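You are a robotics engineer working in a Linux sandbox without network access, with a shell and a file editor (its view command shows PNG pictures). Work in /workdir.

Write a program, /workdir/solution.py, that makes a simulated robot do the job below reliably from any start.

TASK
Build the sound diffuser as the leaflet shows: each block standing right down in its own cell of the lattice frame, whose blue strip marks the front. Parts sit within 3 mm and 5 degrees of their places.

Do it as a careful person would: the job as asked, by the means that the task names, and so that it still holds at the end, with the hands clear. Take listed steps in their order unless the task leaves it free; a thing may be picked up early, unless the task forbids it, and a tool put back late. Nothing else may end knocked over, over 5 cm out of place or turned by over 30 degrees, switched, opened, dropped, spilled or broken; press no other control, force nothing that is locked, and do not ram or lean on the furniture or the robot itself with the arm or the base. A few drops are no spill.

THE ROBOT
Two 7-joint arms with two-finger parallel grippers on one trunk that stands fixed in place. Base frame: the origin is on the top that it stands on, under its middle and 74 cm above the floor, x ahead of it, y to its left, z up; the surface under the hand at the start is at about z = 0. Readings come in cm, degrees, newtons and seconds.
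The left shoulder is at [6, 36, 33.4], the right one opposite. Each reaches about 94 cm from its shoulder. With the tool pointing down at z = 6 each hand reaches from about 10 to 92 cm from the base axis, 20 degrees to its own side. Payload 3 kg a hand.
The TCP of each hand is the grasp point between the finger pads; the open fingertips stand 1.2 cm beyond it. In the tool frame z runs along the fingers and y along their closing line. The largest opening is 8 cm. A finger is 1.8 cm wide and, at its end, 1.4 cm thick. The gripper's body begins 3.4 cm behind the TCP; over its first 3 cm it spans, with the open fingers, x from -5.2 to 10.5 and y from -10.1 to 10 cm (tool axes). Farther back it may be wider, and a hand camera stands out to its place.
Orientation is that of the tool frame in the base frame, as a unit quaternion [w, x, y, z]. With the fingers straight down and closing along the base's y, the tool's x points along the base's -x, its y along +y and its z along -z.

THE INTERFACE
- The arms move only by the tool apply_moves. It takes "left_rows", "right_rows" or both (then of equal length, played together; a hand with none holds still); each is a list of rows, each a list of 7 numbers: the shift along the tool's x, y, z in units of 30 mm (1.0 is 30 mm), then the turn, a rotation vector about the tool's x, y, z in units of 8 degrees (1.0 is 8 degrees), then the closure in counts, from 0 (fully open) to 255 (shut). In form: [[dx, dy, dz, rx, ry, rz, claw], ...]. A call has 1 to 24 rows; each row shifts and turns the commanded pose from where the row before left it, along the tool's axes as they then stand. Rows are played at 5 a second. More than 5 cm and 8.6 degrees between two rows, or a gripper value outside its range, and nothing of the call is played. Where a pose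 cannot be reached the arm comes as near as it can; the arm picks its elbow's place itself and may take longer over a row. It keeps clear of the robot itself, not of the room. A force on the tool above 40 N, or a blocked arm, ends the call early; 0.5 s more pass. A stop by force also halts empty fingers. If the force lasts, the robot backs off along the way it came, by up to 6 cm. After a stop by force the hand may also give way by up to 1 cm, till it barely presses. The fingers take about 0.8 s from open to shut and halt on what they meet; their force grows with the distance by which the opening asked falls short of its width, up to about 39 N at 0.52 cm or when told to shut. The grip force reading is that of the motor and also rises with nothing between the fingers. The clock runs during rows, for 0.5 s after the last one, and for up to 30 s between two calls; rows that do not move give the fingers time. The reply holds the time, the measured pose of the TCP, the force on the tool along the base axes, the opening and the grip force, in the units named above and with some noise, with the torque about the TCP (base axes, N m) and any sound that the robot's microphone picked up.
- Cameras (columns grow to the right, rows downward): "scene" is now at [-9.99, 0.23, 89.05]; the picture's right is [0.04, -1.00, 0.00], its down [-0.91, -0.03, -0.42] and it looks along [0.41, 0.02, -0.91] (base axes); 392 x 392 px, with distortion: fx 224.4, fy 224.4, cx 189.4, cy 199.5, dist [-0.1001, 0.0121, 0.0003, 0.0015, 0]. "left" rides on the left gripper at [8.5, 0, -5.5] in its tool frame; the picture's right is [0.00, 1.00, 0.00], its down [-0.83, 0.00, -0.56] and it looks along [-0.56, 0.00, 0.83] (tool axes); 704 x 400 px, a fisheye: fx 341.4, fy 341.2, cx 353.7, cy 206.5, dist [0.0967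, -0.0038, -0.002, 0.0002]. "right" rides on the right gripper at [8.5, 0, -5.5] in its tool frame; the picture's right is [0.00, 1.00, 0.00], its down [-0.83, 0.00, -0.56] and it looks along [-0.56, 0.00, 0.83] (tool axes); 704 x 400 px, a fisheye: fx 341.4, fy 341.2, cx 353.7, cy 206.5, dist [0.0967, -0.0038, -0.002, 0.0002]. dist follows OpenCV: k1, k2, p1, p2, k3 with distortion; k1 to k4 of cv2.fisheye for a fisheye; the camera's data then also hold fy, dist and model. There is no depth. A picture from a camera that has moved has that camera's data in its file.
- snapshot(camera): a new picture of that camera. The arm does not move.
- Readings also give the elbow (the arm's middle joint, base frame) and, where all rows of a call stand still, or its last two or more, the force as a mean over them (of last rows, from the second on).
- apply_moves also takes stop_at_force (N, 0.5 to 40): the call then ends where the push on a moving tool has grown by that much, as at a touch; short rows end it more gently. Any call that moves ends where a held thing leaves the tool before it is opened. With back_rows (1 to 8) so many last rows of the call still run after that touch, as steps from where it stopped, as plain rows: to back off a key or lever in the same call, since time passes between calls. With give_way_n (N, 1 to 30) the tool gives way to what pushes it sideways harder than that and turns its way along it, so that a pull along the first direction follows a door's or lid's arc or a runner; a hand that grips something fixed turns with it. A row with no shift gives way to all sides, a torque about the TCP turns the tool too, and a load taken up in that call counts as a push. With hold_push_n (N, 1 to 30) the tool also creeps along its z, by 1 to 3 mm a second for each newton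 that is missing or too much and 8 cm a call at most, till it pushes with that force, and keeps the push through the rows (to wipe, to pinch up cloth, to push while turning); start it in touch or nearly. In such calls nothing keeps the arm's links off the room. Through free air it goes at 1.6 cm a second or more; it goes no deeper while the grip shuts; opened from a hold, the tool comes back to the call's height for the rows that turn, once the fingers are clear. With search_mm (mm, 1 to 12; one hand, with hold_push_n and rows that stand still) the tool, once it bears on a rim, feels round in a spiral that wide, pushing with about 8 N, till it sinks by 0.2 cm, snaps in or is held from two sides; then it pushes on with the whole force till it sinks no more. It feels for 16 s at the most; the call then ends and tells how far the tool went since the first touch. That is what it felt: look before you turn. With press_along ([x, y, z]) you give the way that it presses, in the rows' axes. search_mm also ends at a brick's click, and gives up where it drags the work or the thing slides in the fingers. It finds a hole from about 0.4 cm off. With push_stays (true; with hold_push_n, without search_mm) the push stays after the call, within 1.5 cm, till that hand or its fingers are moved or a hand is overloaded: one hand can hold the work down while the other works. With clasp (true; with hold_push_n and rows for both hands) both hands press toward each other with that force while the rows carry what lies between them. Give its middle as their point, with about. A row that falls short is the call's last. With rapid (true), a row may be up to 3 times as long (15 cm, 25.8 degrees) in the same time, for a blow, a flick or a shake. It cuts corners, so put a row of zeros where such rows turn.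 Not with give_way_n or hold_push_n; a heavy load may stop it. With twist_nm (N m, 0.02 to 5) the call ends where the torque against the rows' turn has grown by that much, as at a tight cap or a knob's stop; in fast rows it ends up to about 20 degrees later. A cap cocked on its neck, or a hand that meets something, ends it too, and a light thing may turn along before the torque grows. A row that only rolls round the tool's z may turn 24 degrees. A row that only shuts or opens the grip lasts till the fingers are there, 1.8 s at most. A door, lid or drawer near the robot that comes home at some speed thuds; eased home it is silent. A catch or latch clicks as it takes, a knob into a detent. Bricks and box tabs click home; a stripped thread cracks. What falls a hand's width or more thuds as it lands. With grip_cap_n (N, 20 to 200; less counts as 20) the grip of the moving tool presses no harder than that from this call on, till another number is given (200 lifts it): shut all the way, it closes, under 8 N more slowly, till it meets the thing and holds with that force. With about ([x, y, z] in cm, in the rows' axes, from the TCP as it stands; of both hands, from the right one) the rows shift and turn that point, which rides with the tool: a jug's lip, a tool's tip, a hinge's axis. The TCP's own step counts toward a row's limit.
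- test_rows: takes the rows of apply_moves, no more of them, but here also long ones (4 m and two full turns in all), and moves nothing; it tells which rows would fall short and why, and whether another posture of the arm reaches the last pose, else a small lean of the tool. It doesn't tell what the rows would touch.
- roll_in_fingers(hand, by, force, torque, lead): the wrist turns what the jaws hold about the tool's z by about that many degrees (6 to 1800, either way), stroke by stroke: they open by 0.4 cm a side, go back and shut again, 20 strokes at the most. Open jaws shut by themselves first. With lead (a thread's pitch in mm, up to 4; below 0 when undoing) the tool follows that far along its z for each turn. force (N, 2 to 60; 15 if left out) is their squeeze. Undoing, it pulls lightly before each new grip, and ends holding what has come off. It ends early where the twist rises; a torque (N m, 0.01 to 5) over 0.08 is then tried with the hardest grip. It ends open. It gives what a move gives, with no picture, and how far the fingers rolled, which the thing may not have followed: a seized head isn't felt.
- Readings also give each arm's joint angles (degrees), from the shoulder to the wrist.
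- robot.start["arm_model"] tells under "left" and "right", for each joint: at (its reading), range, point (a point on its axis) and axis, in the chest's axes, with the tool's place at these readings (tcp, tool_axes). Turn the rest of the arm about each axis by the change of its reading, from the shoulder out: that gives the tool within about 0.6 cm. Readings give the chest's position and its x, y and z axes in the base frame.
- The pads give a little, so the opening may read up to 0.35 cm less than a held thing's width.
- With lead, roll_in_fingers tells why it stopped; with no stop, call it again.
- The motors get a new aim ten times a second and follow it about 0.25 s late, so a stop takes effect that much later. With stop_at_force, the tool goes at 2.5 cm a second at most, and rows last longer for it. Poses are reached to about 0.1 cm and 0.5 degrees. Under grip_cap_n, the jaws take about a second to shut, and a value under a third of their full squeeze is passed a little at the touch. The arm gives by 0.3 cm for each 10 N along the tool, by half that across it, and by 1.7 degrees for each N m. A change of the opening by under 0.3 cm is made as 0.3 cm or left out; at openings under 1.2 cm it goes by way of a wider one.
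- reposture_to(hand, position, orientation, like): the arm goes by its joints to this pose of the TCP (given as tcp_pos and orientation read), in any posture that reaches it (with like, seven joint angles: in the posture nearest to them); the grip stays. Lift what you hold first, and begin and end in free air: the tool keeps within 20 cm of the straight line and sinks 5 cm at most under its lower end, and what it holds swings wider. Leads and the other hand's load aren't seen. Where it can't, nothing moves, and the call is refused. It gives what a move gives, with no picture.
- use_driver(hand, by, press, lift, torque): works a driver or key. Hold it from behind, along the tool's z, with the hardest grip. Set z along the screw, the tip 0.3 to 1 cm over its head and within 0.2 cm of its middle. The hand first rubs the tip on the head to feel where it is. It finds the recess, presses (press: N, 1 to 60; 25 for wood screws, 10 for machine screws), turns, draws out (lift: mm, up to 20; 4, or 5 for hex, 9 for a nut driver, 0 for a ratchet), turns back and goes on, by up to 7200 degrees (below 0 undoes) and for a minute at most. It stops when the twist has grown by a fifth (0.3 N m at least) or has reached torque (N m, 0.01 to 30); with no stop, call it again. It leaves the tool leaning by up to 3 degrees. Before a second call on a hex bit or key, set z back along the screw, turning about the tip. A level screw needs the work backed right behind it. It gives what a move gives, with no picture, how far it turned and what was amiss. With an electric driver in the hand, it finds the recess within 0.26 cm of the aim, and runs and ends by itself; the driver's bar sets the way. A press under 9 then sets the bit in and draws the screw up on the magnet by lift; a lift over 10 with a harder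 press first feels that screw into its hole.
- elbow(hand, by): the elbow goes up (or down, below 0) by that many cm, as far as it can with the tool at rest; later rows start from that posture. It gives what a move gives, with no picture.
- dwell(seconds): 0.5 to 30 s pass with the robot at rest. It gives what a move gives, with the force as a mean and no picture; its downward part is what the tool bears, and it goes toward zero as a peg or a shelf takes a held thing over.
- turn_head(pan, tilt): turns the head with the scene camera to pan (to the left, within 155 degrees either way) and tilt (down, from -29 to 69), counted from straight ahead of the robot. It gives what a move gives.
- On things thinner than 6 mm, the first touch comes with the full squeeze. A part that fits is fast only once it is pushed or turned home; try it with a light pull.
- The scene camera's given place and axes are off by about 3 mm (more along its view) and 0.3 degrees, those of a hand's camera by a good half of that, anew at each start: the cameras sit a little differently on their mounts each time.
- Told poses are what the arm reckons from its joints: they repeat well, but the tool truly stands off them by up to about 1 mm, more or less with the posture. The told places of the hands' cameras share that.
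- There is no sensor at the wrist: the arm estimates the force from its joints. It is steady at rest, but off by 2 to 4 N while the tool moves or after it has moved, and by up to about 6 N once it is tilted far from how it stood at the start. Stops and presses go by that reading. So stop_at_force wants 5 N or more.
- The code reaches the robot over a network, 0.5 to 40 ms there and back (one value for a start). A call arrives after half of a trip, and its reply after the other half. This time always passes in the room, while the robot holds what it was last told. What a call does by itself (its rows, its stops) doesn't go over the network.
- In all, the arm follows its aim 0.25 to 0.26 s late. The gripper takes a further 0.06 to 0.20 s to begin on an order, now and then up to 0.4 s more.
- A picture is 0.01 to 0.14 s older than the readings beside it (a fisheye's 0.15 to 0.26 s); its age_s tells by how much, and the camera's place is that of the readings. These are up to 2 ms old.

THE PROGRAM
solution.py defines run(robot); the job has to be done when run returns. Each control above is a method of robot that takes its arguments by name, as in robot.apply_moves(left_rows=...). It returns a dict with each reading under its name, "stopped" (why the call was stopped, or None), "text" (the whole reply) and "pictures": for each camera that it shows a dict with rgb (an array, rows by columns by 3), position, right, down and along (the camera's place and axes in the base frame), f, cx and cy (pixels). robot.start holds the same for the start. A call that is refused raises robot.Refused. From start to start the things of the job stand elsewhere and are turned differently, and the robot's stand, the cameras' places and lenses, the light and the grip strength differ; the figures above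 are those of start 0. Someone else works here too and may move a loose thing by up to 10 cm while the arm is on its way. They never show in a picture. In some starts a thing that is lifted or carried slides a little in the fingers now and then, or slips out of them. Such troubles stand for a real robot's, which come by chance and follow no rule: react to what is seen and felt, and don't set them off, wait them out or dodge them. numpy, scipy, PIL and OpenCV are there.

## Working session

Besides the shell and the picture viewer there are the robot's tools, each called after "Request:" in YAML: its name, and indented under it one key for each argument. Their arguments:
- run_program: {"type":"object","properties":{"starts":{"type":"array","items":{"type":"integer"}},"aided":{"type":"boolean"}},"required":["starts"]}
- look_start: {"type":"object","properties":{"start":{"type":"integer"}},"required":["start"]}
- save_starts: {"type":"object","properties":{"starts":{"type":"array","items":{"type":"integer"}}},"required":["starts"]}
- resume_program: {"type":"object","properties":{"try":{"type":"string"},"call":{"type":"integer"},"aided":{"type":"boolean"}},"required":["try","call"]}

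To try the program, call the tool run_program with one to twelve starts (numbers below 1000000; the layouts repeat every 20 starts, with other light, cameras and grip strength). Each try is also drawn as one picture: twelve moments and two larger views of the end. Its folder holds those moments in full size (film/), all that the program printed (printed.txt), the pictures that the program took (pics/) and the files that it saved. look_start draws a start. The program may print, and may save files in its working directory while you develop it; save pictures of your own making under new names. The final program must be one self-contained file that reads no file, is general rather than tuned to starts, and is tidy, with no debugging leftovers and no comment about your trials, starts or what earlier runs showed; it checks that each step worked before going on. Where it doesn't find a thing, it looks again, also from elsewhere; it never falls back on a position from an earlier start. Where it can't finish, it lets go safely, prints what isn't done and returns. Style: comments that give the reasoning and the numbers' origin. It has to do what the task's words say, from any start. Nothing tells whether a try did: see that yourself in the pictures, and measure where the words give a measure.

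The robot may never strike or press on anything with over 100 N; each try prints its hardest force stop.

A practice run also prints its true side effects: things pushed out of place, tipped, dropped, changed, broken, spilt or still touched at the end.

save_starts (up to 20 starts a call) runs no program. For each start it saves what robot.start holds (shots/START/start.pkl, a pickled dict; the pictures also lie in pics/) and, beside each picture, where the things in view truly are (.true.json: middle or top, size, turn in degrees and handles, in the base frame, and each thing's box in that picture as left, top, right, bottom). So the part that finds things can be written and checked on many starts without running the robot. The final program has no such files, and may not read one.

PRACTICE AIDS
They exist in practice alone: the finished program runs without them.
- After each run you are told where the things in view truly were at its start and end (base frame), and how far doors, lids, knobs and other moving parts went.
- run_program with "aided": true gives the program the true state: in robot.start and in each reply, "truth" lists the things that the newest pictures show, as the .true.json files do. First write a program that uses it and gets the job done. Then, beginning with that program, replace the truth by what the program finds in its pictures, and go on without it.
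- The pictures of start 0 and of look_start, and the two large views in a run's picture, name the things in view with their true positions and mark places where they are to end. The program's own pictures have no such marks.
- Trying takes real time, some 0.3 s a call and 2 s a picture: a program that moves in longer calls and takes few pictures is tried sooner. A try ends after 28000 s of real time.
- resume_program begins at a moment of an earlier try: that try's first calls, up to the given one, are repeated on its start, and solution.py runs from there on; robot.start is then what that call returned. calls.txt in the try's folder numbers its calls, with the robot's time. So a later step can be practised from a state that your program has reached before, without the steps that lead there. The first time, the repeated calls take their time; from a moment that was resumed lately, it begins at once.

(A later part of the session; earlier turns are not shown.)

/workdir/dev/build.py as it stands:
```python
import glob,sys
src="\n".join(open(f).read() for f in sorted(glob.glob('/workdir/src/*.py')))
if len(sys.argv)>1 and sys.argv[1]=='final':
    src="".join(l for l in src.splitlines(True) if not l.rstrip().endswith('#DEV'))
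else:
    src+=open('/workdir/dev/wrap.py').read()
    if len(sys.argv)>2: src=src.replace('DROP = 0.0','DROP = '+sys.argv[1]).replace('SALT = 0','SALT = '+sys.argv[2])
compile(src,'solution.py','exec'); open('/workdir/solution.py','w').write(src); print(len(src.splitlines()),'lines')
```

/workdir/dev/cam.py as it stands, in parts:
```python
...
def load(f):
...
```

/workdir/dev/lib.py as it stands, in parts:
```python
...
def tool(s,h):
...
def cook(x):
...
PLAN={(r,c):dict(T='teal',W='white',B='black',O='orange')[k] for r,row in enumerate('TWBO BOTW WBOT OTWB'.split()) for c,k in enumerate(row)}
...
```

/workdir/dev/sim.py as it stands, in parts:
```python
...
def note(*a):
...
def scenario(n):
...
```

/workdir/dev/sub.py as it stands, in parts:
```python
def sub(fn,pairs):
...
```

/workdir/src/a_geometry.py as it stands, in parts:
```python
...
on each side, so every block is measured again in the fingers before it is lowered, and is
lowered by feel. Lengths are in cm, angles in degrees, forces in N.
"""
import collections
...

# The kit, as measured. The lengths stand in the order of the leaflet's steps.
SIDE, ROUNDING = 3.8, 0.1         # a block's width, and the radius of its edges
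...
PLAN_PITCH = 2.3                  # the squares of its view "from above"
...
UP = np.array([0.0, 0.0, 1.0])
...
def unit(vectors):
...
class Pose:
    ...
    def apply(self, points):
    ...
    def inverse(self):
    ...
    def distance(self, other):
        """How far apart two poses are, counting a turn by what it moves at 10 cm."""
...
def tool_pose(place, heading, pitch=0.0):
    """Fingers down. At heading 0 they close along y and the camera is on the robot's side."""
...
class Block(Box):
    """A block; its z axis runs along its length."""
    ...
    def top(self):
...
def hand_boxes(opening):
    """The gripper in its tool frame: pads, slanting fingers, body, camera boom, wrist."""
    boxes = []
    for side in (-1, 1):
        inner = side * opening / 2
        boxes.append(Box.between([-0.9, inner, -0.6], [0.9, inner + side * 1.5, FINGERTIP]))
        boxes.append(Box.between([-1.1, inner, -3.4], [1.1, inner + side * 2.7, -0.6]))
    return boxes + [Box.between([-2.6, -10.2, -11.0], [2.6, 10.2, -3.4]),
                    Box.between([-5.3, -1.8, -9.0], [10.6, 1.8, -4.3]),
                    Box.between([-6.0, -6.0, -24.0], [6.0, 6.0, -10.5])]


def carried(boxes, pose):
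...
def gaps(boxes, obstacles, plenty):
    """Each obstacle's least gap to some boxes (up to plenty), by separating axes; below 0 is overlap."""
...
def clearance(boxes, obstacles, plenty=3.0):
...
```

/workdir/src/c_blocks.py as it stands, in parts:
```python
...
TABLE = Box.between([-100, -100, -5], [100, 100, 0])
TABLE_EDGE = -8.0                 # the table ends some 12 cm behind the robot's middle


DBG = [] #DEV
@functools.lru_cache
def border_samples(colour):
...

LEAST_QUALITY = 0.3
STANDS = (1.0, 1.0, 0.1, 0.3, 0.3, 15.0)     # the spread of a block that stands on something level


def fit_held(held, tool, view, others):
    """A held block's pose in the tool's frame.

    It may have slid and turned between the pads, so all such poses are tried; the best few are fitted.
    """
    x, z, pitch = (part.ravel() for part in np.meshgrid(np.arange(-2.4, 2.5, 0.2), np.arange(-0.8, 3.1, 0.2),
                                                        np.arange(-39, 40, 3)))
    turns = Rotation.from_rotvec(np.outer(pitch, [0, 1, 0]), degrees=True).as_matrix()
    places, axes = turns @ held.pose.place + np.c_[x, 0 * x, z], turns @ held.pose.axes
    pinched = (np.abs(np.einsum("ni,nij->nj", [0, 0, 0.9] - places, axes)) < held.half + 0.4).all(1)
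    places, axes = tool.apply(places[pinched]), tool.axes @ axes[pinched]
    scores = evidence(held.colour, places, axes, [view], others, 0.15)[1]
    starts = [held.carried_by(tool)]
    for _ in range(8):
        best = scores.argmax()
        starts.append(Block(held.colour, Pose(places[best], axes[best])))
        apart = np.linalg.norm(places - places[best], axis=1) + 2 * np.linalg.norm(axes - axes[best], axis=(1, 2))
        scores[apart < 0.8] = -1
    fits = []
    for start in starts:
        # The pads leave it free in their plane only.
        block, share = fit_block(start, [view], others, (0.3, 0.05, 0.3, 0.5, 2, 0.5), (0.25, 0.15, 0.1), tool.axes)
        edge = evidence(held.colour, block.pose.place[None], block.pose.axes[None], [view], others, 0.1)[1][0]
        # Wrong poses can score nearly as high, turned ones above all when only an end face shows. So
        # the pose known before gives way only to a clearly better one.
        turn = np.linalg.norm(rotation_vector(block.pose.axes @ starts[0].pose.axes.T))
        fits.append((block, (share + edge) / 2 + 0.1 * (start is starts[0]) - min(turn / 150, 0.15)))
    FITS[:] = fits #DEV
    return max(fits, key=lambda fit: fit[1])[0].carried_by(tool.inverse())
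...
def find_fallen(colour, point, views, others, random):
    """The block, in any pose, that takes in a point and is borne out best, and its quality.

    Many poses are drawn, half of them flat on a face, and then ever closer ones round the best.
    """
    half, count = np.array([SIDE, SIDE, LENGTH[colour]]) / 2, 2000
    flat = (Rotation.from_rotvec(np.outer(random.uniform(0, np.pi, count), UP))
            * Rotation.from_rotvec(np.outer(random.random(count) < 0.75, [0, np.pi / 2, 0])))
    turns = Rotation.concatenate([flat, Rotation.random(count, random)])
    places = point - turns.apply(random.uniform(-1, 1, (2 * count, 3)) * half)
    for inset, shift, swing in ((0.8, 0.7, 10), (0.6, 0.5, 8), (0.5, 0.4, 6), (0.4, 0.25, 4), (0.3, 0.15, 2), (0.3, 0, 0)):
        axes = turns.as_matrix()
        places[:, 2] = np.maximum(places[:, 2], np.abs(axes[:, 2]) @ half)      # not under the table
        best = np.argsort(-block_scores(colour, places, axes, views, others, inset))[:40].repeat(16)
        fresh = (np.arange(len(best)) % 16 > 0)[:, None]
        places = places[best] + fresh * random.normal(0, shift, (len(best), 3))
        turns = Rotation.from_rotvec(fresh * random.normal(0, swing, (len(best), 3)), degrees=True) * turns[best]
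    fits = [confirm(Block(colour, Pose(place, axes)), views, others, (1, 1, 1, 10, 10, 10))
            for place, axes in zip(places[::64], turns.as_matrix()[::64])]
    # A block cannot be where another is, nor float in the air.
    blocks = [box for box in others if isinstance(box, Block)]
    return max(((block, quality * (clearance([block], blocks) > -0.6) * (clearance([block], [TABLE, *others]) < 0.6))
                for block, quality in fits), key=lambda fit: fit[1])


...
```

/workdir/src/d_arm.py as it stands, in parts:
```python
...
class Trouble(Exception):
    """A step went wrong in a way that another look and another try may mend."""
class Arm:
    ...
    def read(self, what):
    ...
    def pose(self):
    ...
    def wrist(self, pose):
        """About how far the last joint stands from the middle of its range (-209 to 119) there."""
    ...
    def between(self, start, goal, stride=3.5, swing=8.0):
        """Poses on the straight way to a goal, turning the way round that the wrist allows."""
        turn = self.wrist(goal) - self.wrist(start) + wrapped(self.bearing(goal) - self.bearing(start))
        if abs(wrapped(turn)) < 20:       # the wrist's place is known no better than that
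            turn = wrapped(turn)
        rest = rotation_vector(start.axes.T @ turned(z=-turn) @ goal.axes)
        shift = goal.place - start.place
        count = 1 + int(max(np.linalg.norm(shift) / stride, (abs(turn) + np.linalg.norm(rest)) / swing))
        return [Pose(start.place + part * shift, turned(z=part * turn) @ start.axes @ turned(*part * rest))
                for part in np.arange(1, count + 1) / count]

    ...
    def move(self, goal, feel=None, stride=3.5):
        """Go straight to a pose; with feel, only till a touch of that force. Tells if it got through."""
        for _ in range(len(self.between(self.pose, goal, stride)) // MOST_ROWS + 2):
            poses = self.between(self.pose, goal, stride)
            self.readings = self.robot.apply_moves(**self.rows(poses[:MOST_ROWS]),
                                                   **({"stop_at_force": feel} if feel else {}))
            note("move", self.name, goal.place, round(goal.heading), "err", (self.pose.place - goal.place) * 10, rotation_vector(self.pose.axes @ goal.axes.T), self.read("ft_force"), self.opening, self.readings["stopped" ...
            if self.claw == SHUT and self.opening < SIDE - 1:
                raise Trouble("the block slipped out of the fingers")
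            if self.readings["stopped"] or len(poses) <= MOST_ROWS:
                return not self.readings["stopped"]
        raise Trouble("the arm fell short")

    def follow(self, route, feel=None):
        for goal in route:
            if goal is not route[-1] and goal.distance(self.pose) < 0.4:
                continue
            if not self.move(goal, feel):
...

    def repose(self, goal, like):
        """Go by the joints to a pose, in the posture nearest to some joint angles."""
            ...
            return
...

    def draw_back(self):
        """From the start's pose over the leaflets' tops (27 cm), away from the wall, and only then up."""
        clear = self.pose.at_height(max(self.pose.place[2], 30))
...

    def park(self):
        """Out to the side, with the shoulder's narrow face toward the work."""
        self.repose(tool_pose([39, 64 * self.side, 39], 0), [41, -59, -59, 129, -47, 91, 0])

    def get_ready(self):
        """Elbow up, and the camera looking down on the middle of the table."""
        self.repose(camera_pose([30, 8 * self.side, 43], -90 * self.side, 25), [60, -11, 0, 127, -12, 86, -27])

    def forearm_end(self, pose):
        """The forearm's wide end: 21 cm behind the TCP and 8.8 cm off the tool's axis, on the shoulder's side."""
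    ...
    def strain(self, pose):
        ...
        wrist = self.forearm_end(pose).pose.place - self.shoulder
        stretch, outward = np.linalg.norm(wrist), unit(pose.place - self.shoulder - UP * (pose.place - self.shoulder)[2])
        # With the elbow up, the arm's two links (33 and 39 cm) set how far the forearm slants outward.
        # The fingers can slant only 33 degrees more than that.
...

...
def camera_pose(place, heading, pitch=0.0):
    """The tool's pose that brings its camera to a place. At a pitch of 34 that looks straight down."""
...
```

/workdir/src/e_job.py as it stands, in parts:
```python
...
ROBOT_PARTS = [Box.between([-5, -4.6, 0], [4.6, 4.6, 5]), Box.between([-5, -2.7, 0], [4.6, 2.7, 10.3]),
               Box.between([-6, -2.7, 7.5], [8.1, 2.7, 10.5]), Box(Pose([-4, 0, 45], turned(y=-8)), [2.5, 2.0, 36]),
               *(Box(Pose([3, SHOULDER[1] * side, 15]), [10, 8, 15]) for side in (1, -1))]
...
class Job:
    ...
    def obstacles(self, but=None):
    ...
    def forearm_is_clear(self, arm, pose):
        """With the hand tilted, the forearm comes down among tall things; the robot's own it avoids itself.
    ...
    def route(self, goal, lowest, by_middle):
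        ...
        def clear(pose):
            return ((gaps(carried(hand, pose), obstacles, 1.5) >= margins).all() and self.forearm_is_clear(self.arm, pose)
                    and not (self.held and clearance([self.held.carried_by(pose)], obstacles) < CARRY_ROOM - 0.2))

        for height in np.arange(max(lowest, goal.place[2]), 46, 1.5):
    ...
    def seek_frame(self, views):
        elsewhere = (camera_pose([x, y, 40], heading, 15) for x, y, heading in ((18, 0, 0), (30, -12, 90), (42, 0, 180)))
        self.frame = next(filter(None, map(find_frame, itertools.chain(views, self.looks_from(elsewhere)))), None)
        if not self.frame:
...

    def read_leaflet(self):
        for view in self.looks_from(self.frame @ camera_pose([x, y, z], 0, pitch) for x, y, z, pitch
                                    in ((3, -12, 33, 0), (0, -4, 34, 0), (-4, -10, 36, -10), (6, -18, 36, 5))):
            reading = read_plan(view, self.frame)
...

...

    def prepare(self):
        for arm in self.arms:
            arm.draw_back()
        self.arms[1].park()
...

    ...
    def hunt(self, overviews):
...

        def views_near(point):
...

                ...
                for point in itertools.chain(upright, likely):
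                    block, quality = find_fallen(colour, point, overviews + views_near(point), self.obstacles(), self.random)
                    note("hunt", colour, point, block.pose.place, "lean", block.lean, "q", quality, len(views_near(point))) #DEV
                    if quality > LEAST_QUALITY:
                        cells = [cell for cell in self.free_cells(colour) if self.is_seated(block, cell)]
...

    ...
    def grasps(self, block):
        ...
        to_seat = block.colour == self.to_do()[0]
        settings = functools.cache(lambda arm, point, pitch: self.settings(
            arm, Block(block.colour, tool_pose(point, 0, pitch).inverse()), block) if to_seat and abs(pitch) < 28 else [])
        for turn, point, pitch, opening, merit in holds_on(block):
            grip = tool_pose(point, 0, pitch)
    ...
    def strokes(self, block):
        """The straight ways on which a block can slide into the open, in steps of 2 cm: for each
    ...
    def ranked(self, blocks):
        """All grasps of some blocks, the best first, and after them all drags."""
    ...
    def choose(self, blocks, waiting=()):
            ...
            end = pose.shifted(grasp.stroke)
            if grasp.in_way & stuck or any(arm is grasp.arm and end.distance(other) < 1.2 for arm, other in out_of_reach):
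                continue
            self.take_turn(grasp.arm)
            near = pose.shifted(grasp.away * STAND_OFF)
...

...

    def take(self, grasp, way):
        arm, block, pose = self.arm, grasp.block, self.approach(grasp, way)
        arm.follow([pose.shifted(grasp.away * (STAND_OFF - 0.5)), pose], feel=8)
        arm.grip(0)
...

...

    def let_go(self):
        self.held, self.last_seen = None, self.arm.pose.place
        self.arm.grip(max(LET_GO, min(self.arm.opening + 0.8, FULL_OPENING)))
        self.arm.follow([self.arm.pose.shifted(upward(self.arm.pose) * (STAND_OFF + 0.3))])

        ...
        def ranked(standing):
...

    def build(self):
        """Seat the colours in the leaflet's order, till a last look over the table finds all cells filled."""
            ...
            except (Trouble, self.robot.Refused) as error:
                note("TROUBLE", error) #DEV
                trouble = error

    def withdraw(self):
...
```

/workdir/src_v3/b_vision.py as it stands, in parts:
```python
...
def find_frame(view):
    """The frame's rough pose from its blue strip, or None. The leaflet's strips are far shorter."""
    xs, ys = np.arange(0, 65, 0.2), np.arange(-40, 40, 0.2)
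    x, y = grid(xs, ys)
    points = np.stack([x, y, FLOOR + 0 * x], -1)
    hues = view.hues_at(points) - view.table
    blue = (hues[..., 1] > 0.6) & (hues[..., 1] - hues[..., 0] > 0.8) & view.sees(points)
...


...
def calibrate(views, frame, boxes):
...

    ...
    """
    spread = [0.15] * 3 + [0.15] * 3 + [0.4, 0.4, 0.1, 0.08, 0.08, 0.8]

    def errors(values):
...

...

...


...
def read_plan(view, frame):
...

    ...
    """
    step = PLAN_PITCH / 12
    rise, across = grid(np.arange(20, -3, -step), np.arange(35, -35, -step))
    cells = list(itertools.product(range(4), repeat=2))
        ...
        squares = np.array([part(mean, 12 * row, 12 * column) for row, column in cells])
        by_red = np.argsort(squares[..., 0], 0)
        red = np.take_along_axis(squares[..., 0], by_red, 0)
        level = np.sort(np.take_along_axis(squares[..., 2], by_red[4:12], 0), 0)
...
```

```bash
cd /workdir && (timeout 420 python3 dev/sim.py 1000 1040 > /tmp/s1.txt 2>&1 &) ; (timeout 420 python3 dev/sim.py 1040 1080 > /tmp/s2.txt 2>&1 &) ; sleep 3; awk 'length>120 && !/#DEV/ {print FILENAME":"FNR": "length}' src/*.py; grep -n "DEV" src/*.py | grep -v "note(\|keep(" | cut -c1-120
```

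```text
src/c_blocks.py:209: 123
src/d_arm.py:131: 121
src/e_job.py:102: 122
src/e_job.py:156: 121
src/e_job.py:243: 125
src/e_job.py:280: 122
src/e_job.py:363: 122
src/c_blocks.py:8:DBG = [] #DEV
src/c_blocks.py:87:    DBG[:] = [measured, misses(values), weights] #DEV
src/c_blocks.py:122:    FITS[:] = fits #DEV
src/c_blocks.py:124:FITS = [] #DEV
src/c_blocks.py:173:            block.q = quality #DEV
src/e_job.py:438:        share = max(f[1] for f in FITS) #DEV
src/e_job.py:496:                    dev_drop(self, way) #DEV
src/e_job.py:533:                dev_drop(self, way) #DEV
```

```bash
cd /workdir && python3 - <<'E'
exec(open('/workdir/dev/sub.py').read())
sub('a_geometry.py',[
('''lowered by feel. Lengths are in cm, angles in degrees, forces in N.
''','''lowered by feel. Whenever a check fails, it looks over the table again, finds the blocks however
they lie, and goes on from there. Lengths are in cm, angles in degrees, forces in N.
'''),
('''# The kit, as measured. The lengths stand in the order of the leaflet's steps.''',
 '''# The kit's measures. The lengths stand in the order of the leaflet's steps.'''),
('''    """The gripper in its tool frame: pads, slanting fingers, body, camera boom, wrist."""''',
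 '''    """The gripper in its tool frame, after its description: pads, slanting fingers, body, camera boom, wrist."""'''),
])
sub('b_vision.py',[
('''    """The frame's rough pose from its blue strip, or None. The leaflet's strips are far shorter."""
''','''    """The frame's rough pose from its blue strip, or None. The leaflet's strips are far shorter.

    The strip leaves open on which side the lattice lies; the walls' contrast settles that.
    """
'''),
('''    spread = [0.15] * 3 + [0.15] * 3 + [0.4, 0.4, 0.1, 0.08, 0.08, 0.8]
''','''    # The mount is good to 1.5 mm and 0.15 degrees. The shift also takes up the roughness of the
    # frame's pose, which lies in the table's plane.
    spread = [0.15] * 3 + [0.15] * 3 + [0.4, 0.4, 0.1, 0.08, 0.08, 0.8]
'''),
('''    step = PLAN_PITCH / 12
''','''    step = PLAN_PITCH / 12        # a square is 12 pixels wide; the bar, 41 long, lies 45 under the first
'''),
('''        by_red = np.argsort(squares[..., 0], 0)
''','''        # Teal is the least red and orange the most; of the eight between, black is the darker four.
        by_red = np.argsort(squares[..., 0], 0)
'''),
])
sub('c_blocks.py',[
('''TABLE_EDGE = -8.0                 # the table ends some 12 cm behind the robot's middle

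''','''TABLE_EDGE = -8.0                 # the table ends some 12 cm behind the robot's middle
LEAST_QUALITY = 0.3               # a real block scores 0.45 to 0.9, a chance likeness about 0.1
STANDS = (1.0, 1.0, 0.1, 0.3, 0.3, 15.0)     # the spread of a block that stands on something level

'''),
('''LEAST_QUALITY = 0.3
STANDS = (1.0, 1.0, 0.1, 0.3, 0.3, 15.0)     # the spread of a block that stands on something level


def fit_held''','''def fit_held'''),
('''    for inset, shift, swing in ((0.8, 0.7, 10), (0.6, 0.5, 8), (0.5, 0.4, 6), (0.4, 0.25, 4), (0.3, 0.15, 2), (0.3, 0, 0)):
''','''    for inset, shift, swing in ((0.8, 0.7, 10), (0.6, 0.5, 8), (0.5, 0.4, 6), (0.4, 0.25, 4), (0.3, 0.15, 2),
                                (0.3, 0, 0)):
'''),
])
sub('d_arm.py',[
('''        stretch, outward = np.linalg.norm(wrist), unit(pose.place - self.shoulder - UP * (pose.place - self.shoulder)[2])
''','''        stretch, outward = np.linalg.norm(wrist), unit((pose.place - self.shoulder) * [1, 1, 0])
'''),
('''        """From the start's pose over the leaflets' tops (27 cm), away from the wall, and only then up."""''',
 '''        """Over the leaflets' tops (27 cm), away from the wall's foam, and only then up."""'''),
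('''    def repose(self, goal, like):''','''    def reposture(self, goal, like):'''),
('''        self.repose(tool_pose''','''        self.reposture(tool_pose'''),
('''        self.repose(camera_pose''','''        self.reposture(camera_pose'''),
('''    def follow(self, route, feel=None):
''','''    def follow(self, route, feel=None):
        """Go through some poses, on a way where nothing should be met."""
'''),
('''        """Poses on the straight way to a goal, turning the way round that the wrist allows."""
''','''        """Poses on the straight way to a goal, turning the way round that the wrist allows.

        The steps keep under a row's limits of 5 cm and 8.6 degrees.
        """
'''),
])
sub('e_job.py',[
('''            return ((gaps(carried(hand, pose), obstacles, 1.5) >= margins).all() and self.forearm_is_clear(self.arm, pose)
''','''            return ((gaps(carried(hand, pose), obstacles, 1.5) >= margins).all()
                    and self.forearm_is_clear(self.arm, pose)
'''),
('''        elsewhere = (camera_pose([x, y, 40], heading, 15) for x, y, heading in ((18, 0, 0), (30, -12, 90), (42, 0, 180)))
''','''        """Find the frame in some pictures, or in more from elsewhere; what is fixed round it goes by its pose."""
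        elsewhere = (camera_pose([x, y, 40], heading, 15)
                     for x, y, heading in ((18, 0, 0), (30, -12, 90), (42, 0, 180)))
'''),
('''    def read_leaflet(self):
''','''    def read_leaflet(self):
        """The leaflet stands behind the frame, with the plan at its lower right."""
'''),
('''    def prepare(self):
''','''    def prepare(self):
        """Find the frame, the plan, each arm's errors and the blocks, before anything is touched."""
'''),
('''                    block, quality = find_fallen(colour, point, overviews + views_near(point), self.obstacles(), self.random)
''','''                    block, quality = find_fallen(colour, point, overviews + views_near(point), self.obstacles(),
                                                 self.random)
'''),
('''        settings = functools.cache(lambda arm, point, pitch: self.settings(
            arm, Block(block.colour, tool_pose(point, 0, pitch).inverse()), block) if to_seat and abs(pitch) < 28 else [])
''','''
        @functools.cache
        def settings(arm, point, pitch):
            held = Block(block.colour, tool_pose(point, 0, pitch).inverse())
            return self.settings(arm, held, block) if to_seat and abs(pitch) < 28 else []

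'''),
('''            if grasp.in_way & stuck or any(arm is grasp.arm and end.distance(other) < 1.2 for arm, other in out_of_reach):
''','''            if grasp.in_way & stuck or any(arm is grasp.arm and end.distance(other) < 1.2
                                           for arm, other in out_of_reach):
'''),
('''    def take(self, grasp, way):
''','''    def take(self, grasp, way):
        """Grip a block and lift it clear; the opening tells whether the fingers have it."""
'''),
('''    def let_go(self):
''','''    def let_go(self):
        """Open just enough to free what is between the fingers, and draw them up clear of it."""
'''),
('''                note("TROUBLE", error) #DEV
''','''                note("TROUBLE", error) #DEV
                print(f"With {len(self.placed)} blocks in: {error}. Looking again.")
'''),
('''                raise Trouble("the block slipped out of the fingers")''' if False else '''    def build(self):''','''    def build(self):'''),
])
s=open('/workdir/dev/sim.py').read().replace('def repose(','def reposture('); open('/workdir/dev/sim.py','w').write(s)
E
python3 dev/build.py final; awk 'length>120' solution.py; python3 -m pyflakes solution.py 2>&1 | head; grep -n "note\|keep(\|DBG\|FITS\|dev_\|\.q\b\|repose" solution.py; sleep 200; cat /tmp/s1.txt /tmp/s2.txt
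```

```text
1543 lines
python3.13: No module named pyflakes
1046 lay 10 placed 1 white [-25.  13.   2.] lean 90 OK extra 4 drags 0 tests 24 cpu 72 []
```

```bash
cd /workdir && sleep 150; cat /tmp/s1.txt /tmp/s2.txt; pgrep -f sim.py; python3 - <<'E'
import ast,builtins,sys
src=open('/workdir/solution.py').read(); t=ast.parse(src)
names={n.id for n in ast.walk(t) if isinstance(n,ast.Name) and isinstance(n.ctx,ast.Load)}
defs={n.id for n in ast.walk(t) if isinstance(n,ast.Name) and isinstance(n.ctx,ast.Store)}|{n.name for n in ast.walk(t) if isinstance(n,(ast.FunctionDef,ast.ClassDef))}|{a.arg for n in ast.walk(t) if isinstance(n,ast.arguments) for a in n.args+n.kwonlyargs+[x for x in (n.vararg,n.kwarg) if x]}|{(a.asname or a.name) for n in ast.walk(t) if isinstance(n,(ast.Import,ast.ImportFrom)) for a in n.names}|{n.name for n in ast.walk(t) if isinstance(n,ast.ExceptHandler)}
print('undefined',names-defs-set(dir(builtins)))
attrs={n.attr for n in ast.walk(t) if isinstance(n,ast.Attribute) and isinstance(n.ctx,ast.Load)}
print('unused',{d for d in defs-names-attrs if d})
for f in ast.walk(t):
    if isinstance(f,ast.FunctionDef):
        st={n.id for n in ast.walk(f) if isinstance(n,ast.Name) and isinstance(n.ctx,ast.Store)}|{a.arg for a in f.args.args}; ld={n.id for n in ast.walk(f) if isinstance(n,ast.Name) and isinstance(n.ctx,ast.Load)}
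        if st-ld-{'_'}: print(f.name,st-ld-{'_'})
E
```

```text
1015 lay 7 placed 5 orange [-1. -1.  5.] lean 90 FAIL extra -1 drags 0 tests 4 cpu 55 ['TROUBLE no orange block can be taken']
1019 lay 11 placed 3 white [2. 1. 5.] lean 90 OK extra 7 drags 1 tests 34 cpu 94 []
1046 lay 10 placed 1 white [-25.  13.   2.] lean 90 OK extra 4 drags 0 tests 24 cpu 72 []
1070 lay 6 placed 3 white [-12. -24.   2.] lean 90 OK extra 5 drags 2 tests 91 cpu 36 []
undefined set()
unused {'run', '__matmul__', '_'}
```

```bash
cd /workdir && cat > /tmp/t7.py <<'E'
import sys; sys.argv=['x','0','0']
exec(open('/workdir/dev/sim.py').read().split("if __name__")[0])
j,d,s=scenario(1015); print({c:PLAN[c][0] for c in j.placed}, d.pose.place, d.pose.axes[:,2], j.frame.place)
def show():
    G=list(j.ranked([d])); print(len(G), collections.Counter((g.purpose,len(g.in_way)) for g in G))
    for g in G[:4]: p=d.pose@g.hold; print('  ',g.purpose,g.arm.name,round(g.merit,2),p.place,round(p.heading),round(p.tilt),len(g.in_way))
show()
j.forearm_is_clear=lambda arm,pose: clearance([arm.forearm_end(pose)], j.obstacles()[len(ROBOT_PARTS):], 1.0) > 0
show()
j,d,s=scenario(1015); col=d.colour; todo=j.to_do; j.to_do=lambda:[c for c in todo() if c==col]
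try: j.build()
except GiveUp: pass
print('\n'.join(l[:150] for l in LOG[:12]))
E
timeout 300 python3 /tmp/t7.py | grep -v "^With"
```

```text
{(1, 3): 'w', (2, 0): 'w', (3, 2): 'w', (0, 1): 'w', (1, 1): 'o'} [33.73 -3.43  4.6 ] [ 0.28 -0.96  0.  ] [34.9  -2.54  0.  ]
0 Counter()
0 Counter()
choose left orange [ 32.   -26.61   3.53] 173 tilt 12 depth 1.50 5.60 merit 1.26 seat  in_way 0 failed 0
carry (3, 0) 180 height 19.00 3 merit 0.95
choose right orange [33.   23.72  3.59] 33 tilt 0 depth 0.60 5.60 merit 0.09 seat  in_way 0 failed 0
carry (0, 3) 0 height 19.90 3 merit 0.95
TROUBLE no orange block can be taken
TROUBLE no orange block can be taken
TROUBLE no orange block can be taken
TROUBLE no orange block can be taken
TROUBLE no orange block can be taken
TROUBLE no orange block can be taken
TROUBLE no orange block can be taken
TROUBLE no orange block can be taken
```

```bash
cd /workdir && cat > /tmp/t8.py <<'E'
import sys; sys.argv=['x','0','0']
exec(open('/workdir/dev/sim.py').read().split("if __name__")[0])
j,d,s=scenario(1015)
print([ (round(g,2),getattr(b,'colour','')) for g,b in zip(gaps([d],j.obstacles(but=d),2),j.obstacles(but=d)) if g<2])
for h,st in zip(range(0,360,15),j.strokes(d)):
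    if st: print(h,[(round(np.linalg.norm(a)),round(g,2),len(w)) for a,g,w in st])
E
timeout 300 python3 /tmp/t8.py | sed 's/np.float64//g'
```

```text
[((-0.3), ''), ((0.9), ''), ((0.57), 'white'), ((1.69), 'white'), ((1.32), 'white'), ((-0.15), 'orange')]
135 [(2, (0.0), 0)]
```

```bash
cd /workdir && python3 dev/build.py final && cp solution.py final_v1.py && cp -r src src_v4
```

```text
1543 lines
```

Request:
run_program:
  starts: [100,101,102,103]

```text
start 100: the program ran to its end; ended at 7 s after 4 calls; force stops 1, the hardest at 40 N; side effects: none; picture: runs/026_start100/film.png
truly, at the start (base frame, cm): white block middle [2.2, 18.7, 2.3], turned -121.0 degrees; white block middle [12.1, 18.9, 2.3], turned -122.0 degrees; white block middle [12.6, -13.0, 2.3], turned -74.0 degrees; white block middle [14.8, -21.9, 2.3], turned -87.0 degrees; orange block middle [22.0, 25.2, 3.5], turned -84.0 degrees; orange block middle [21.8, 17.6, 3.5], turned -87.0 degrees; orange block middle [21.3, -12.9, 3.5], turned -83.0 degrees; orange block middle [22.5, -20.4, 3.5], turned -94.0 degrees; teal block middle [29.7, 25.2, 4.8], turned -82.0 degrees; teal block middle [28.3, 18.5, 4.8], turned -83.0 degrees; teal block middle [28.3, -12.6, 4.8], turned -85.0 degrees; teal block middle [30.0, -19.5, 4.8], turned -89.0 degrees; black block middle [38.1, 28.9, 6.0], turned -78.0 degrees; black block middle [37.2, 21.5, 6.0], turned -89.0 degrees; black block middle [35.3, -12.1, 6.0], turned -87.0 degrees; black block middle [36.9, -24.1, 6.0], turned -67.0 degrees
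truly, at the end (base frame, cm): white block middle [2.2, 18.7, 2.3], turned -121.0 degrees; white block middle [12.1, 18.9, 2.3], turned -122.0 degrees; white block middle [12.6, -13.0, 2.3], turned -74.0 degrees; white block middle [14.8, -21.9, 2.3], turned -87.0 degrees; orange block middle [22.0, 25.2, 3.5], turned -84.0 degrees; orange block middle [21.8, 17.6, 3.5], turned -87.0 degrees; orange block middle [21.3, -12.9, 3.5], turned -83.0 degrees; orange block middle [22.5, -20.4, 3.5], turned -94.0 degrees; teal block middle [29.7, 25.2, 4.8], turned -82.0 degrees; teal block middle [28.3, 18.5, 4.8], turned -83.0 degrees; teal block middle [28.3, -12.6, 4.8], turned -85.0 degrees; teal block middle [30.0, -19.5, 4.8], turned -89.0 degrees; black block middle [38.1, 28.9, 6.0], turned -78.0 degrees; black block middle [37.2, 21.5, 6.0], turned -89.0 degrees; black block middle [35.3, -12.1, 6.0], turned -87.0 degrees; black block middle [36.9, -24.1, 6.0], turned -67.0 degrees
Not done (stopped in row 2 (left hand): the force on the tool changed by as much as was asked; the commanded pose now lies on the row's line, as far along as the tool got). Blocks that are not in their cells: all sixteen.

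start 101: the program ran to its end; ended at 939 s after 644 calls; force stops 0; side effects: none; picture: runs/026_start101/film.png
truly, at the start (base frame, cm): white block middle [25.1, 24.3, 2.3], turned -86.0 degrees; white block middle [18.3, 13.4, 2.3], turned -110.0 degrees; white block middle [20.9, -18.6, 2.3], turned -80.0 degrees; white block middle [21.6, -27.1, 2.3], turned -73.0 degrees; orange block middle [31.3, 21.4, 3.5], turned -87.0 degrees; orange block middle [32.8, 13.5, 3.5], turned -83.0 degrees; orange block middle [34.4, -18.5, 3.5], turned -86.0 degrees; orange block middle [32.8, -25.0, 3.5], turned -93.0 degrees; teal block middle [39.3, 23.6, 4.8], turned -72.0 degrees; teal block middle [39.4, 14.2, 4.8], turned -73.0 degrees; teal block middle [40.3, -18.8, 4.8], turned -94.0 degrees; teal block middle [38.3, -25.2, 4.8], turned -88.0 degrees; black block middle [46.4, 23.4, 6.0], turned -69.0 degrees; black block middle [46.1, 15.6, 6.0], turned -108.0 degrees; black block middle [46.7, -19.0, 6.0], turned -93.0 degrees; black block middle [42.8, -31.1, 6.0], turned -75.0 degrees
truly, at the end (base frame, cm): white block middle [37.1, -9.0, 3.8], turned -180.0 degrees; white block middle [28.4, -4.6, 3.8], turned -180.0 degrees; white block middle [41.6, -0.2, 3.8], turned -90.0 degrees; white block middle [32.7, 4.2, 3.8], turned 0.0 degrees; orange block middle [28.3, 4.1, 5.0], turned 90.0 degrees; orange block middle [32.7, -4.6, 5.0], turned 90.0 degrees; orange block middle [37.1, -0.3, 5.0], turned 0.0 degrees; orange block middle [41.6, -9.0, 5.0], turned -91.0 degrees; teal block middle [37.2, -4.6, 6.3], turned -180.0 degrees; teal block middle [41.5, 4.2, 6.3], turned 0.0 degrees; teal block middle [32.7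, -9.0, 6.3], turned 0.0 degrees; teal block middle [28.4, -0.2, 6.3], turned -90.0 degrees; black block middle [41.6, -4.6, 7.5], turned -180.0 degrees; black block middle [32.8, -0.2, 7.5], turned -179.0 degrees; black block middle [28.4, -9.0, 7.5], turned -180.0 degrees; black block middle [37.1, 4.2, 7.5], turned 0.0 degrees

start 102: the program ran to its end; ended at 944 s after 636 calls; force stops 0; side effects: none; picture: runs/026_start102/film.png
truly, at the start (base frame, cm): white block middle [20.4, 21.7, 2.3], turned -80.0 degrees; white block middle [16.0, 9.1, 2.3], turned -76.0 degrees; white block middle [18.1, -11.1, 2.3], turned -83.0 degrees; white block middle [19.2, -23.9, 2.3], turned -103.0 degrees; orange block middle [31.9, 21.5, 3.5], turned -98.0 degrees; orange block middle [30.9, 15.5, 3.5], turned -75.0 degrees; orange block middle [31.8, -18.6, 3.5], turned -101.0 degrees; orange block middle [32.0, -26.5, 3.5], turned -67.0 degrees; teal block middle [38.1, 21.9, 4.8], turned -84.0 degrees; teal block middle [39.2, 14.8, 4.8], turned -80.0 degrees; teal block middle [38.7, -18.0, 4.8], turned -88.0 degrees; teal block middle [39.3, -29.3, 4.8], turned -88.0 degrees; black block middle [44.9, 25.8, 6.0], turned -97.0 degrees; black block middle [46.3, 17.5, 6.0], turned -98.0 degrees; black block middle [48.4, -17.1, 6.0], turned -90.0 degrees; black block middle [45.8, -23.0, 6.0], turned -160.0 degrees
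truly, at the end (base frame, cm): white block middle [41.6, -0.3, 3.8], turned 0.0 degrees; white block middle [28.4, -4.7, 3.8], turned -90.0 degrees; white block middle [32.8, 4.2, 3.8], turned 0.0 degrees; white block middle [37.1, -9.0, 3.8], turned 180.0 degrees; orange block middle [37.1, -0.2, 5.0], turned 90.0 degrees; orange block middle [41.6, -9.0, 5.0], turned -180.0 degrees; orange block middle [28.4, 4.1, 5.0], turned -90.0 degrees; orange block middle [32.8, -4.7, 5.0], turned -90.0 degrees; teal block middle [28.4, -0.3, 6.3], turned 180.0 degrees; teal block middle [37.2, -4.7, 6.3], turned 180.0 degrees; teal block middle [41.6, 4.1, 6.3], turned 0.0 degrees; teal block middle [32.8, -9.1, 6.3], turned -90.0 degrees; black block middle [41.5, -4.7, 7.5], turned 180.0 degrees; black block middle [32.8, -0.3, 7.5], turned 0.0 degrees; black block middle [37.2, 4.2, 7.5], turned 0.0 degrees; black block middle [28.3, -9.0, 7.5], turned 0.0 degrees

start 103: the program ran to its end; ended at 1062 s after 732 calls; force stops 0; side effects: none; picture: runs/026_start103/film.png
truly, at the start (base frame, cm): white block middle [12.7, 16.1, 2.3], turned -56.0 degrees; white block middle [18.6, 5.6, 2.3], turned -86.0 degrees; white block middle [12.3, -8.2, 2.3], turned -62.0 degrees; white block middle [19.6, -17.8, 2.3], turned -101.0 degrees; orange block middle [32.2, 23.6, 3.5], turned -73.0 degrees; orange block middle [32.8, 13.7, 3.5], turned -89.0 degrees; orange block middle [34.1, -18.8, 3.5], turned -113.0 degrees; orange block middle [32.2, -25.8, 3.5], turned -73.0 degrees; teal block middle [39.2, 22.9, 4.8], turned -109.0 degrees; teal block middle [39.5, 13.4, 4.8], turned -92.0 degrees; teal block middle [40.4, -18.1, 4.8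], turned -80.0 degrees; teal block middle [40.5, -25.1, 4.8], turned -91.0 degrees; black block middle [46.5, 24.5, 6.0], turned -99.0 degrees; black block middle [45.9, 17.6, 6.0], turned -64.0 degrees; black block middle [46.0, -18.4, 6.0], turned -90.0 degrees; black block middle [46.2, -25.2, 6.0], turned -97.0 degrees
truly, at the end (base frame, cm): white block middle [28.4, -4.7, 3.8], turned -91.0 degrees; white block middle [37.2, -9.0, 3.8], turned 90.0 degrees; white block middle [32.8, 4.2, 3.8], turned -90.0 degrees; orange block middle [37.2, -0.2, 5.0], turned -90.0 degrees; orange block middle [28.5, 4.2, 5.0], turned -90.0 degrees; orange block middle [41.6, -9.1, 5.0], turned -90.0 degrees; orange block middle [32.8, -4.6, 5.0], turned -90.0 degrees; teal block middle [32.8, -9.0, 6.3], turned 180.0 degrees; teal block middle [41.6, 4.2, 6.3], turned -180.0 degrees; teal block middle [37.2, -4.7, 6.3], turned 0.0 degrees; teal block middle [28.4, -0.3, 6.3], turned -90.0 degrees; black block middle [41.6, -4.7, 7.5], turned 180.0 degrees; black block middle [32.8, -0.2, 7.5], turned 0.0 degrees; black block middle [37.3, 4.2, 7.5], turned 0.0 degrees; black block middle [28.4, -9.0, 7.5], turned 0.0 degrees; lattice frame middle [34.5, -2.5, 1.8], turned -90.0 degrees
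With 1 blocks in: the block slipped out of the fingers. Looking again.
```

```bash
cd /workdir; cat runs/026_start100/calls.txt; ls runs/026_start100/* | head -30; ls runs/026_start103/pics | tail -4
```

```text
1 2.1 s apply_moves
2 3.1 s apply_moves
3 5.0 s apply_moves
4 7.0 s reposture_to
runs/026_start100/calls.txt
runs/026_start100/film.png
runs/026_start100/printed.txt
runs/026_start100/solution.py

runs/026_start100/film:
00_0s.png
01_0s.png
02_0s.png
03_7s.png
04_7s.png
05_7s.png
06_7s.png
07_7s.png
08_7s.png
09_7s.png
10_7s.png
11_7s.png

runs/026_start100/pics:
000_left.json
000_left.png
000_right.json
000_right.png
000_scene.json
000_scene.png
782_left.json
782_left.png
787_left.json
787_left.png
```

View /workdir/runs/026_start100/film.png

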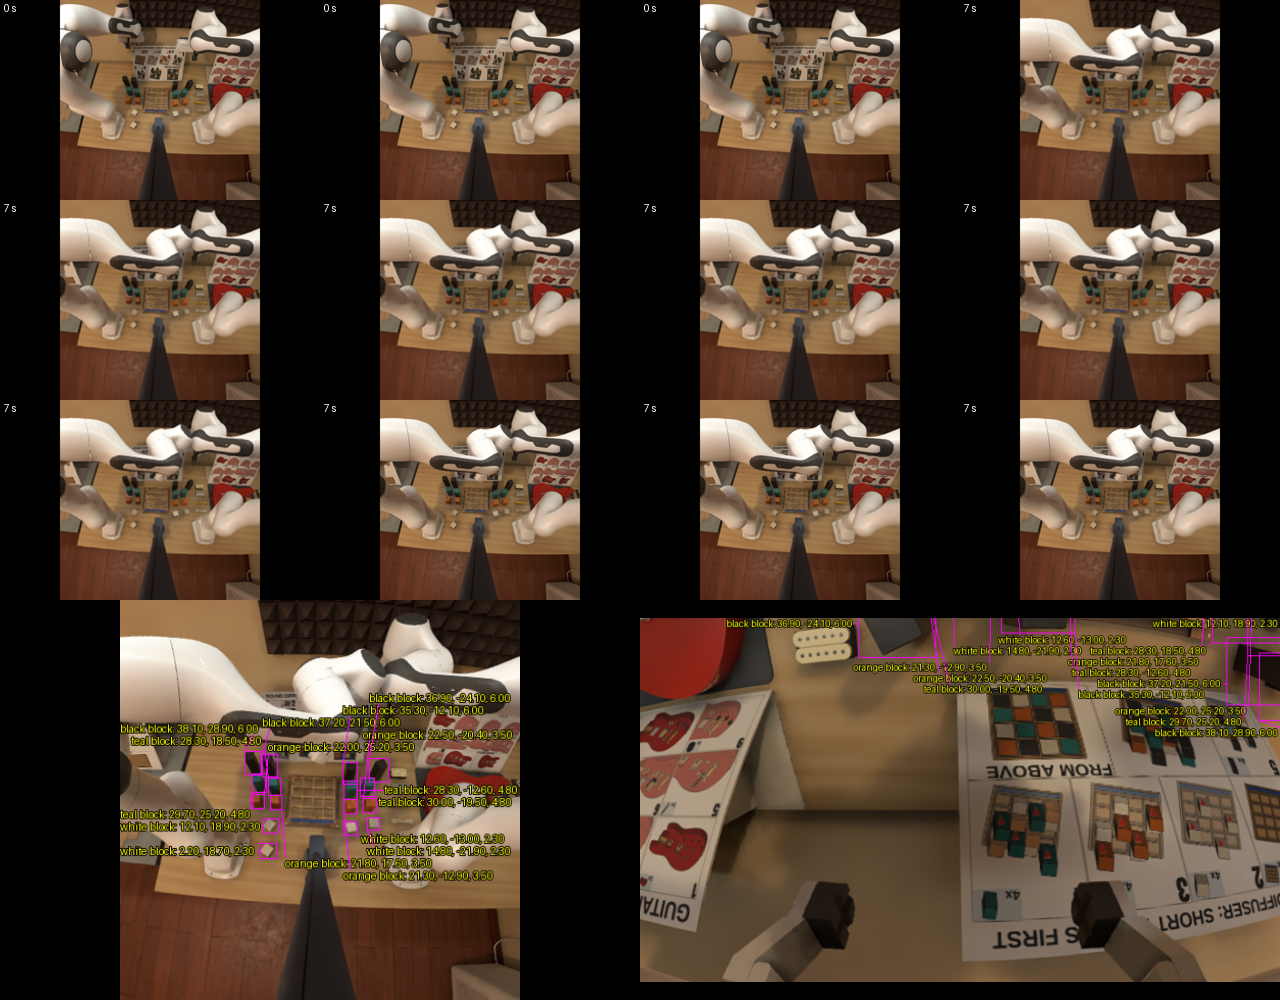

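Request:
save_starts:
  starts: [100]

```text
shots/100: start.pkl, pics/000_scene.true.json, pics/000_right.true.json, pics/000_left.true.json
```

```bash
cd /workdir && cat > /tmp/t9.py <<'E'
exec(open('/workdir/dev/lib.py').read())
import os
rows={}
for f in glob.glob('shots/*/start.pkl'):
    s=pickle.load(open(f,'rb')); n=int(f.split('/')[1]); T=[t for p in glob.glob(os.path.dirname(f)+'/pics/*scene.true.json') for t in (lambda d:d if isinstance(d,list) else d.get('things',d))(json.load(open(p)))]
    fr=[t for t in T if 'frame' in t['name']]
    rows[n]=(s,fr[0]['centre'][:2] if fr else None)
for n in sorted(rows):
    s,fr=rows[n]; print(n,fr and np.round(fr),'L',np.round(s['left_tcp_pos'],1),round(tool(s,'left').heading),'R',np.round(s['right_tcp_pos'],1),round(tool(s,'right').heading))
E
python3 /tmp/t9.py; for f in runs/01[4-9]*/notes.txt runs/02[045]*/notes.txt; do head -1 $f | cut -c1-150 | sed "s|^|${f:5:12} |"; done | awk '{print $1,$6,$7,$8,$9,$(NF-4),$(NF-3),$(NF-2),$NF}' | head -40
```

```text
0 None L [59.1 36.  25.4] 0 R [ 50.9 -20.6  26.7] 0
1 None L [54.3 23.3 30.5] 0 R [ 61.2 -24.9  27.8] 0
2 None L [59.4 21.  25.1] 0 R [ 48.2 -26.6  34.7] 0
3 None L [55.  19.5 25.7] 0 R [ 45.3 -25.6  24.4] 0
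4 None L [55.8 37.5 27.7] 0 R [ 65.3 -16.2  30.7] 0
5 None L [49.9 19.2 30.2] 0 R [ 51.8 -23.2  33.2] 0
6 None L [61.7  9.8 27.8] 0 R [ 39.1 -35.4  31.7] 0
7 None L [62.8 27.6 33.8] 0 R [ 58.1 -26.8  33.8] 0
8 None L [59.1 14.4 35. ] 0 R [ 64.  -26.6  33.8] 0
9 None L [50.5 44.3 29.8] 0 R [ 53.8 -10.6  28. ] 0
10 None L [47.8 31.  27.1] 0 R [ 51.7 -18.5  26.1] 0
11 None L [49.3 23.2 30.9] 0 R [ 60.9 -22.6  33.8] 0
12 None L [65.  20.1 34.8] 0 R [ 58.  -35.7  31.5] 0
13 None L [57.6 33.  30.5] 0 R [ 52.1 -16.2  32.4] 0
14 None L [54.4 23.1 31.2] 0 R [ 53.  -31.2  27. ] 0
15 None L [62.2 21.2 33.6] 0 R [ 51.3 -29.7  30. ] 0
16 None L [59.4 29.  34.9] 0 R [ 57.8 -24.4  29.7] 0
17 None L [57.2 37.2 29.5] 0 R [ 52.1 -18.   25.7] 0
18 None L [55.   7.9 28.9] 0 R [ 51.2 -43.5  25.7] 0
19 None L [55.8 23.  28.5] 0 R [ 51.2 -23.2  34.1] 0
100 None L [59.3 23.2 26.4] 0 R [ 44.8 -18.6  32.8] 0
014_start30/ [58.37 31.19 36. ] [-0.9, 0.8, -2.3] None
015_start0/n [59.12 35.97 36. ] [-0.1, -1.9, -1.1] None
015_start1/n [54.26 23.34 36. ] [1.4, -0.8, -0.6] None
015_start2/n [59.4 20.99 36. ] [-0.6, 0.4, 0.1] None
015_start3/n [54.98 19.49 36. ] [-0.2, -0.8, -2.3] None
015_start4/n [55.78 37.47 36. ] [-1.7, -0.6, -1.0] None
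015_start5/n [49.93 19.23 36. ] [-0.7, -0.1, 0.9] None
016_start4/n [55.78 37.47 30. ] [-1.5, -1.6, -1.0] None
017_start0/n [59.12 35.97 30. ] [-0.2, -0.3, -1.9] None
017_start16/ [50. 29. 34.86] 0 [-1.6, -0.1, -0.5] None
017_start4/n [55.78 37.47 30. ] [-2.5, -0.2, -1.5] None
017_start5/n [49.93 19.23 30.25] 0 [0.0, -0.1, 0.0] None
018_start0/n [59.12 35.97 30. ] [-0.2, -0.2, -2.0] None
018_start16/ [50. 29. 34.86] 0 [-1.1, 0.1, -0.6] None
018_start4/n [55.78 37.47 30. ] [-1.4, -0.4, -1.5] None
019_start1/n [50. 23.34 30.54] 0 [4.0, 0.0, 1.0] None
019_start16/ [50. 29. 34.86] 0 [-1.1, 0.1, -0.6] None
019_start6/n [61.66 9.84 30. ] [0.7, -0.6, 0.5] None
019_start7/n [50. 27.58 33.82] 0 [-0.7, -0.8, 1.7] None
019_start8/n [50. 14.43 34.96] 0 [0.4, 0.1, -2.4] None
019_start9/n [50. 44.26 30. ] [0.6, -0.9, -0.9] None
020_start10/ [47.81 31. 30. ] [-0.5, 0.1, 0.6] None
020_start11/ [49.3 23.15 30.91] 0 [0.0, 0.0, 0.0] None
020_start12/ [50. 20.09 34.85] 0 [0.9, -1.0, 0.3] None
020_start16/ [50. 29. 34.86] 0 [-1.5, -0.3, -0.9] None
024_start14/ [50. 23.13 31.16] 0 [-1.1, 1.3, -0.2] None
024_start15/ [50. 21.21 33.62] 0 [1.3, -0.8, -0.9] None
024_start16/ [50. 29. 34.86] 0 [-1.9, 0.0, -0.7] None
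024_start17/ [57.22 37.17 30. ] [-0.2, 0.7, -1.7] None
024_start18/ [54.97 7.92 30. ] [1.0, -0.5, -1.9] None
024_start19/ [55.77 23.05 30. ] [0.8, -2.1, 1.4] None
025_start10/ [47.81 31. 30. ] [-0.4, -0.1, 0.4] None
025_start11/ [49.3 23.15 30.91] 0 [0.0, 0.0, 0.1] None
025_start13/ [50. 33.04 30.48] 0 [1.8, 0.2, 0.5] None
025_start16/ [50. 29. 34.86] 0 [-1.9, -0.3, -0.5] None
```

View /workdir/runs/026_start100/film/00_0s.png

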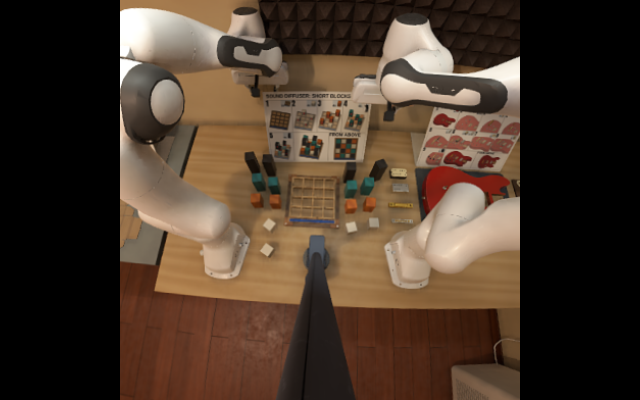

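```bash
cd /workdir && python3 - <<'E'
exec(open('/workdir/dev/lib.py').read())
L=pickle.load(open('/tmp/lay.pkl','rb'))
for k in sorted(L):
    f,s,_=cook(L[k]); top=s.pose.apply([-8,0,15.25]); print(k,f.place[:2].round(1),'top',top.round(1),round(s.pose.heading),end=' | ')
print()
for n in (0,1,2,3):
    print(n,[ (t['name'],t.get('centre')) for t in (lambda d:d if isinstance(d,list) else d.get('things',d))(json.load(open(f'shots/{n}/pics/000_scene.true.json'))) if 'block' not in t['name']])
E
cat dev/buildx.py; python3 - <<'E'
import json,glob,cv2,numpy as np
P=sorted(glob.glob('/workdir/runs/026_start103/pics/*.png'))[-4:]
cv2.imwrite('/tmp/m.png',np.hstack([cv2.imread(P[0]),cv2.imread(P[2])]))
print(P)
E
```

```text
0 [24.8  2.7] top [61.   2.2 26.4] 0 | 1 [35.1 -2.6] top [70.3 -2.7 26.4] 0 | 2 [35.1 -2.5] top [68.9  3.1 26.4] 5 | 3 [35.  -2.7] top [68.7  3.4 26.4] -5 | 4 [35.1  2.2] top [67.8  9.5 26.4] 5 | 5 [34.7 -2.5] top [68.   7.  26.4] 0 | 6 [34.7 -7.2] top [68.2 -4.5 26.4] -5 | 7 [34.9 -2.5] top [67.1  8.7 26.4] 0 | 8 [35.1 -2.3] top [69.4 -3.  26.4] 0 | 9 [34.9  7.7] top [68.2 15.1 26.4] 0 | 10 [30.1  2.7] top [64.4 11.1 26.4] 0 | 11 [35.1 -2.2] top [69.4  5.  26.4] 0 | 12 [34.7 -2.5] top [68.6 -7.2 26.4] -5 | 16 [29.9  2.4] top [64.1  2.7 26.4] 0 | 
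0 []
1 []
2 []
3 []
import glob,sys
src="\n".join(open(f).read() for f in sorted(glob.glob('/workdir/src/*.py')))+"\n"+open(sys.argv[1]).read()+open('/workdir/dev/wrap.py').read()
compile(src,'solution.py','exec'); open('/workdir/solution.py','w').write(src)
['/workdir/runs/026_start103/pics/772_right.png', '/workdir/runs/026_start103/pics/777_right.png', '/workdir/runs/026_start103/pics/782_left.png', '/workdir/runs/026_start103/pics/787_left.png']
```

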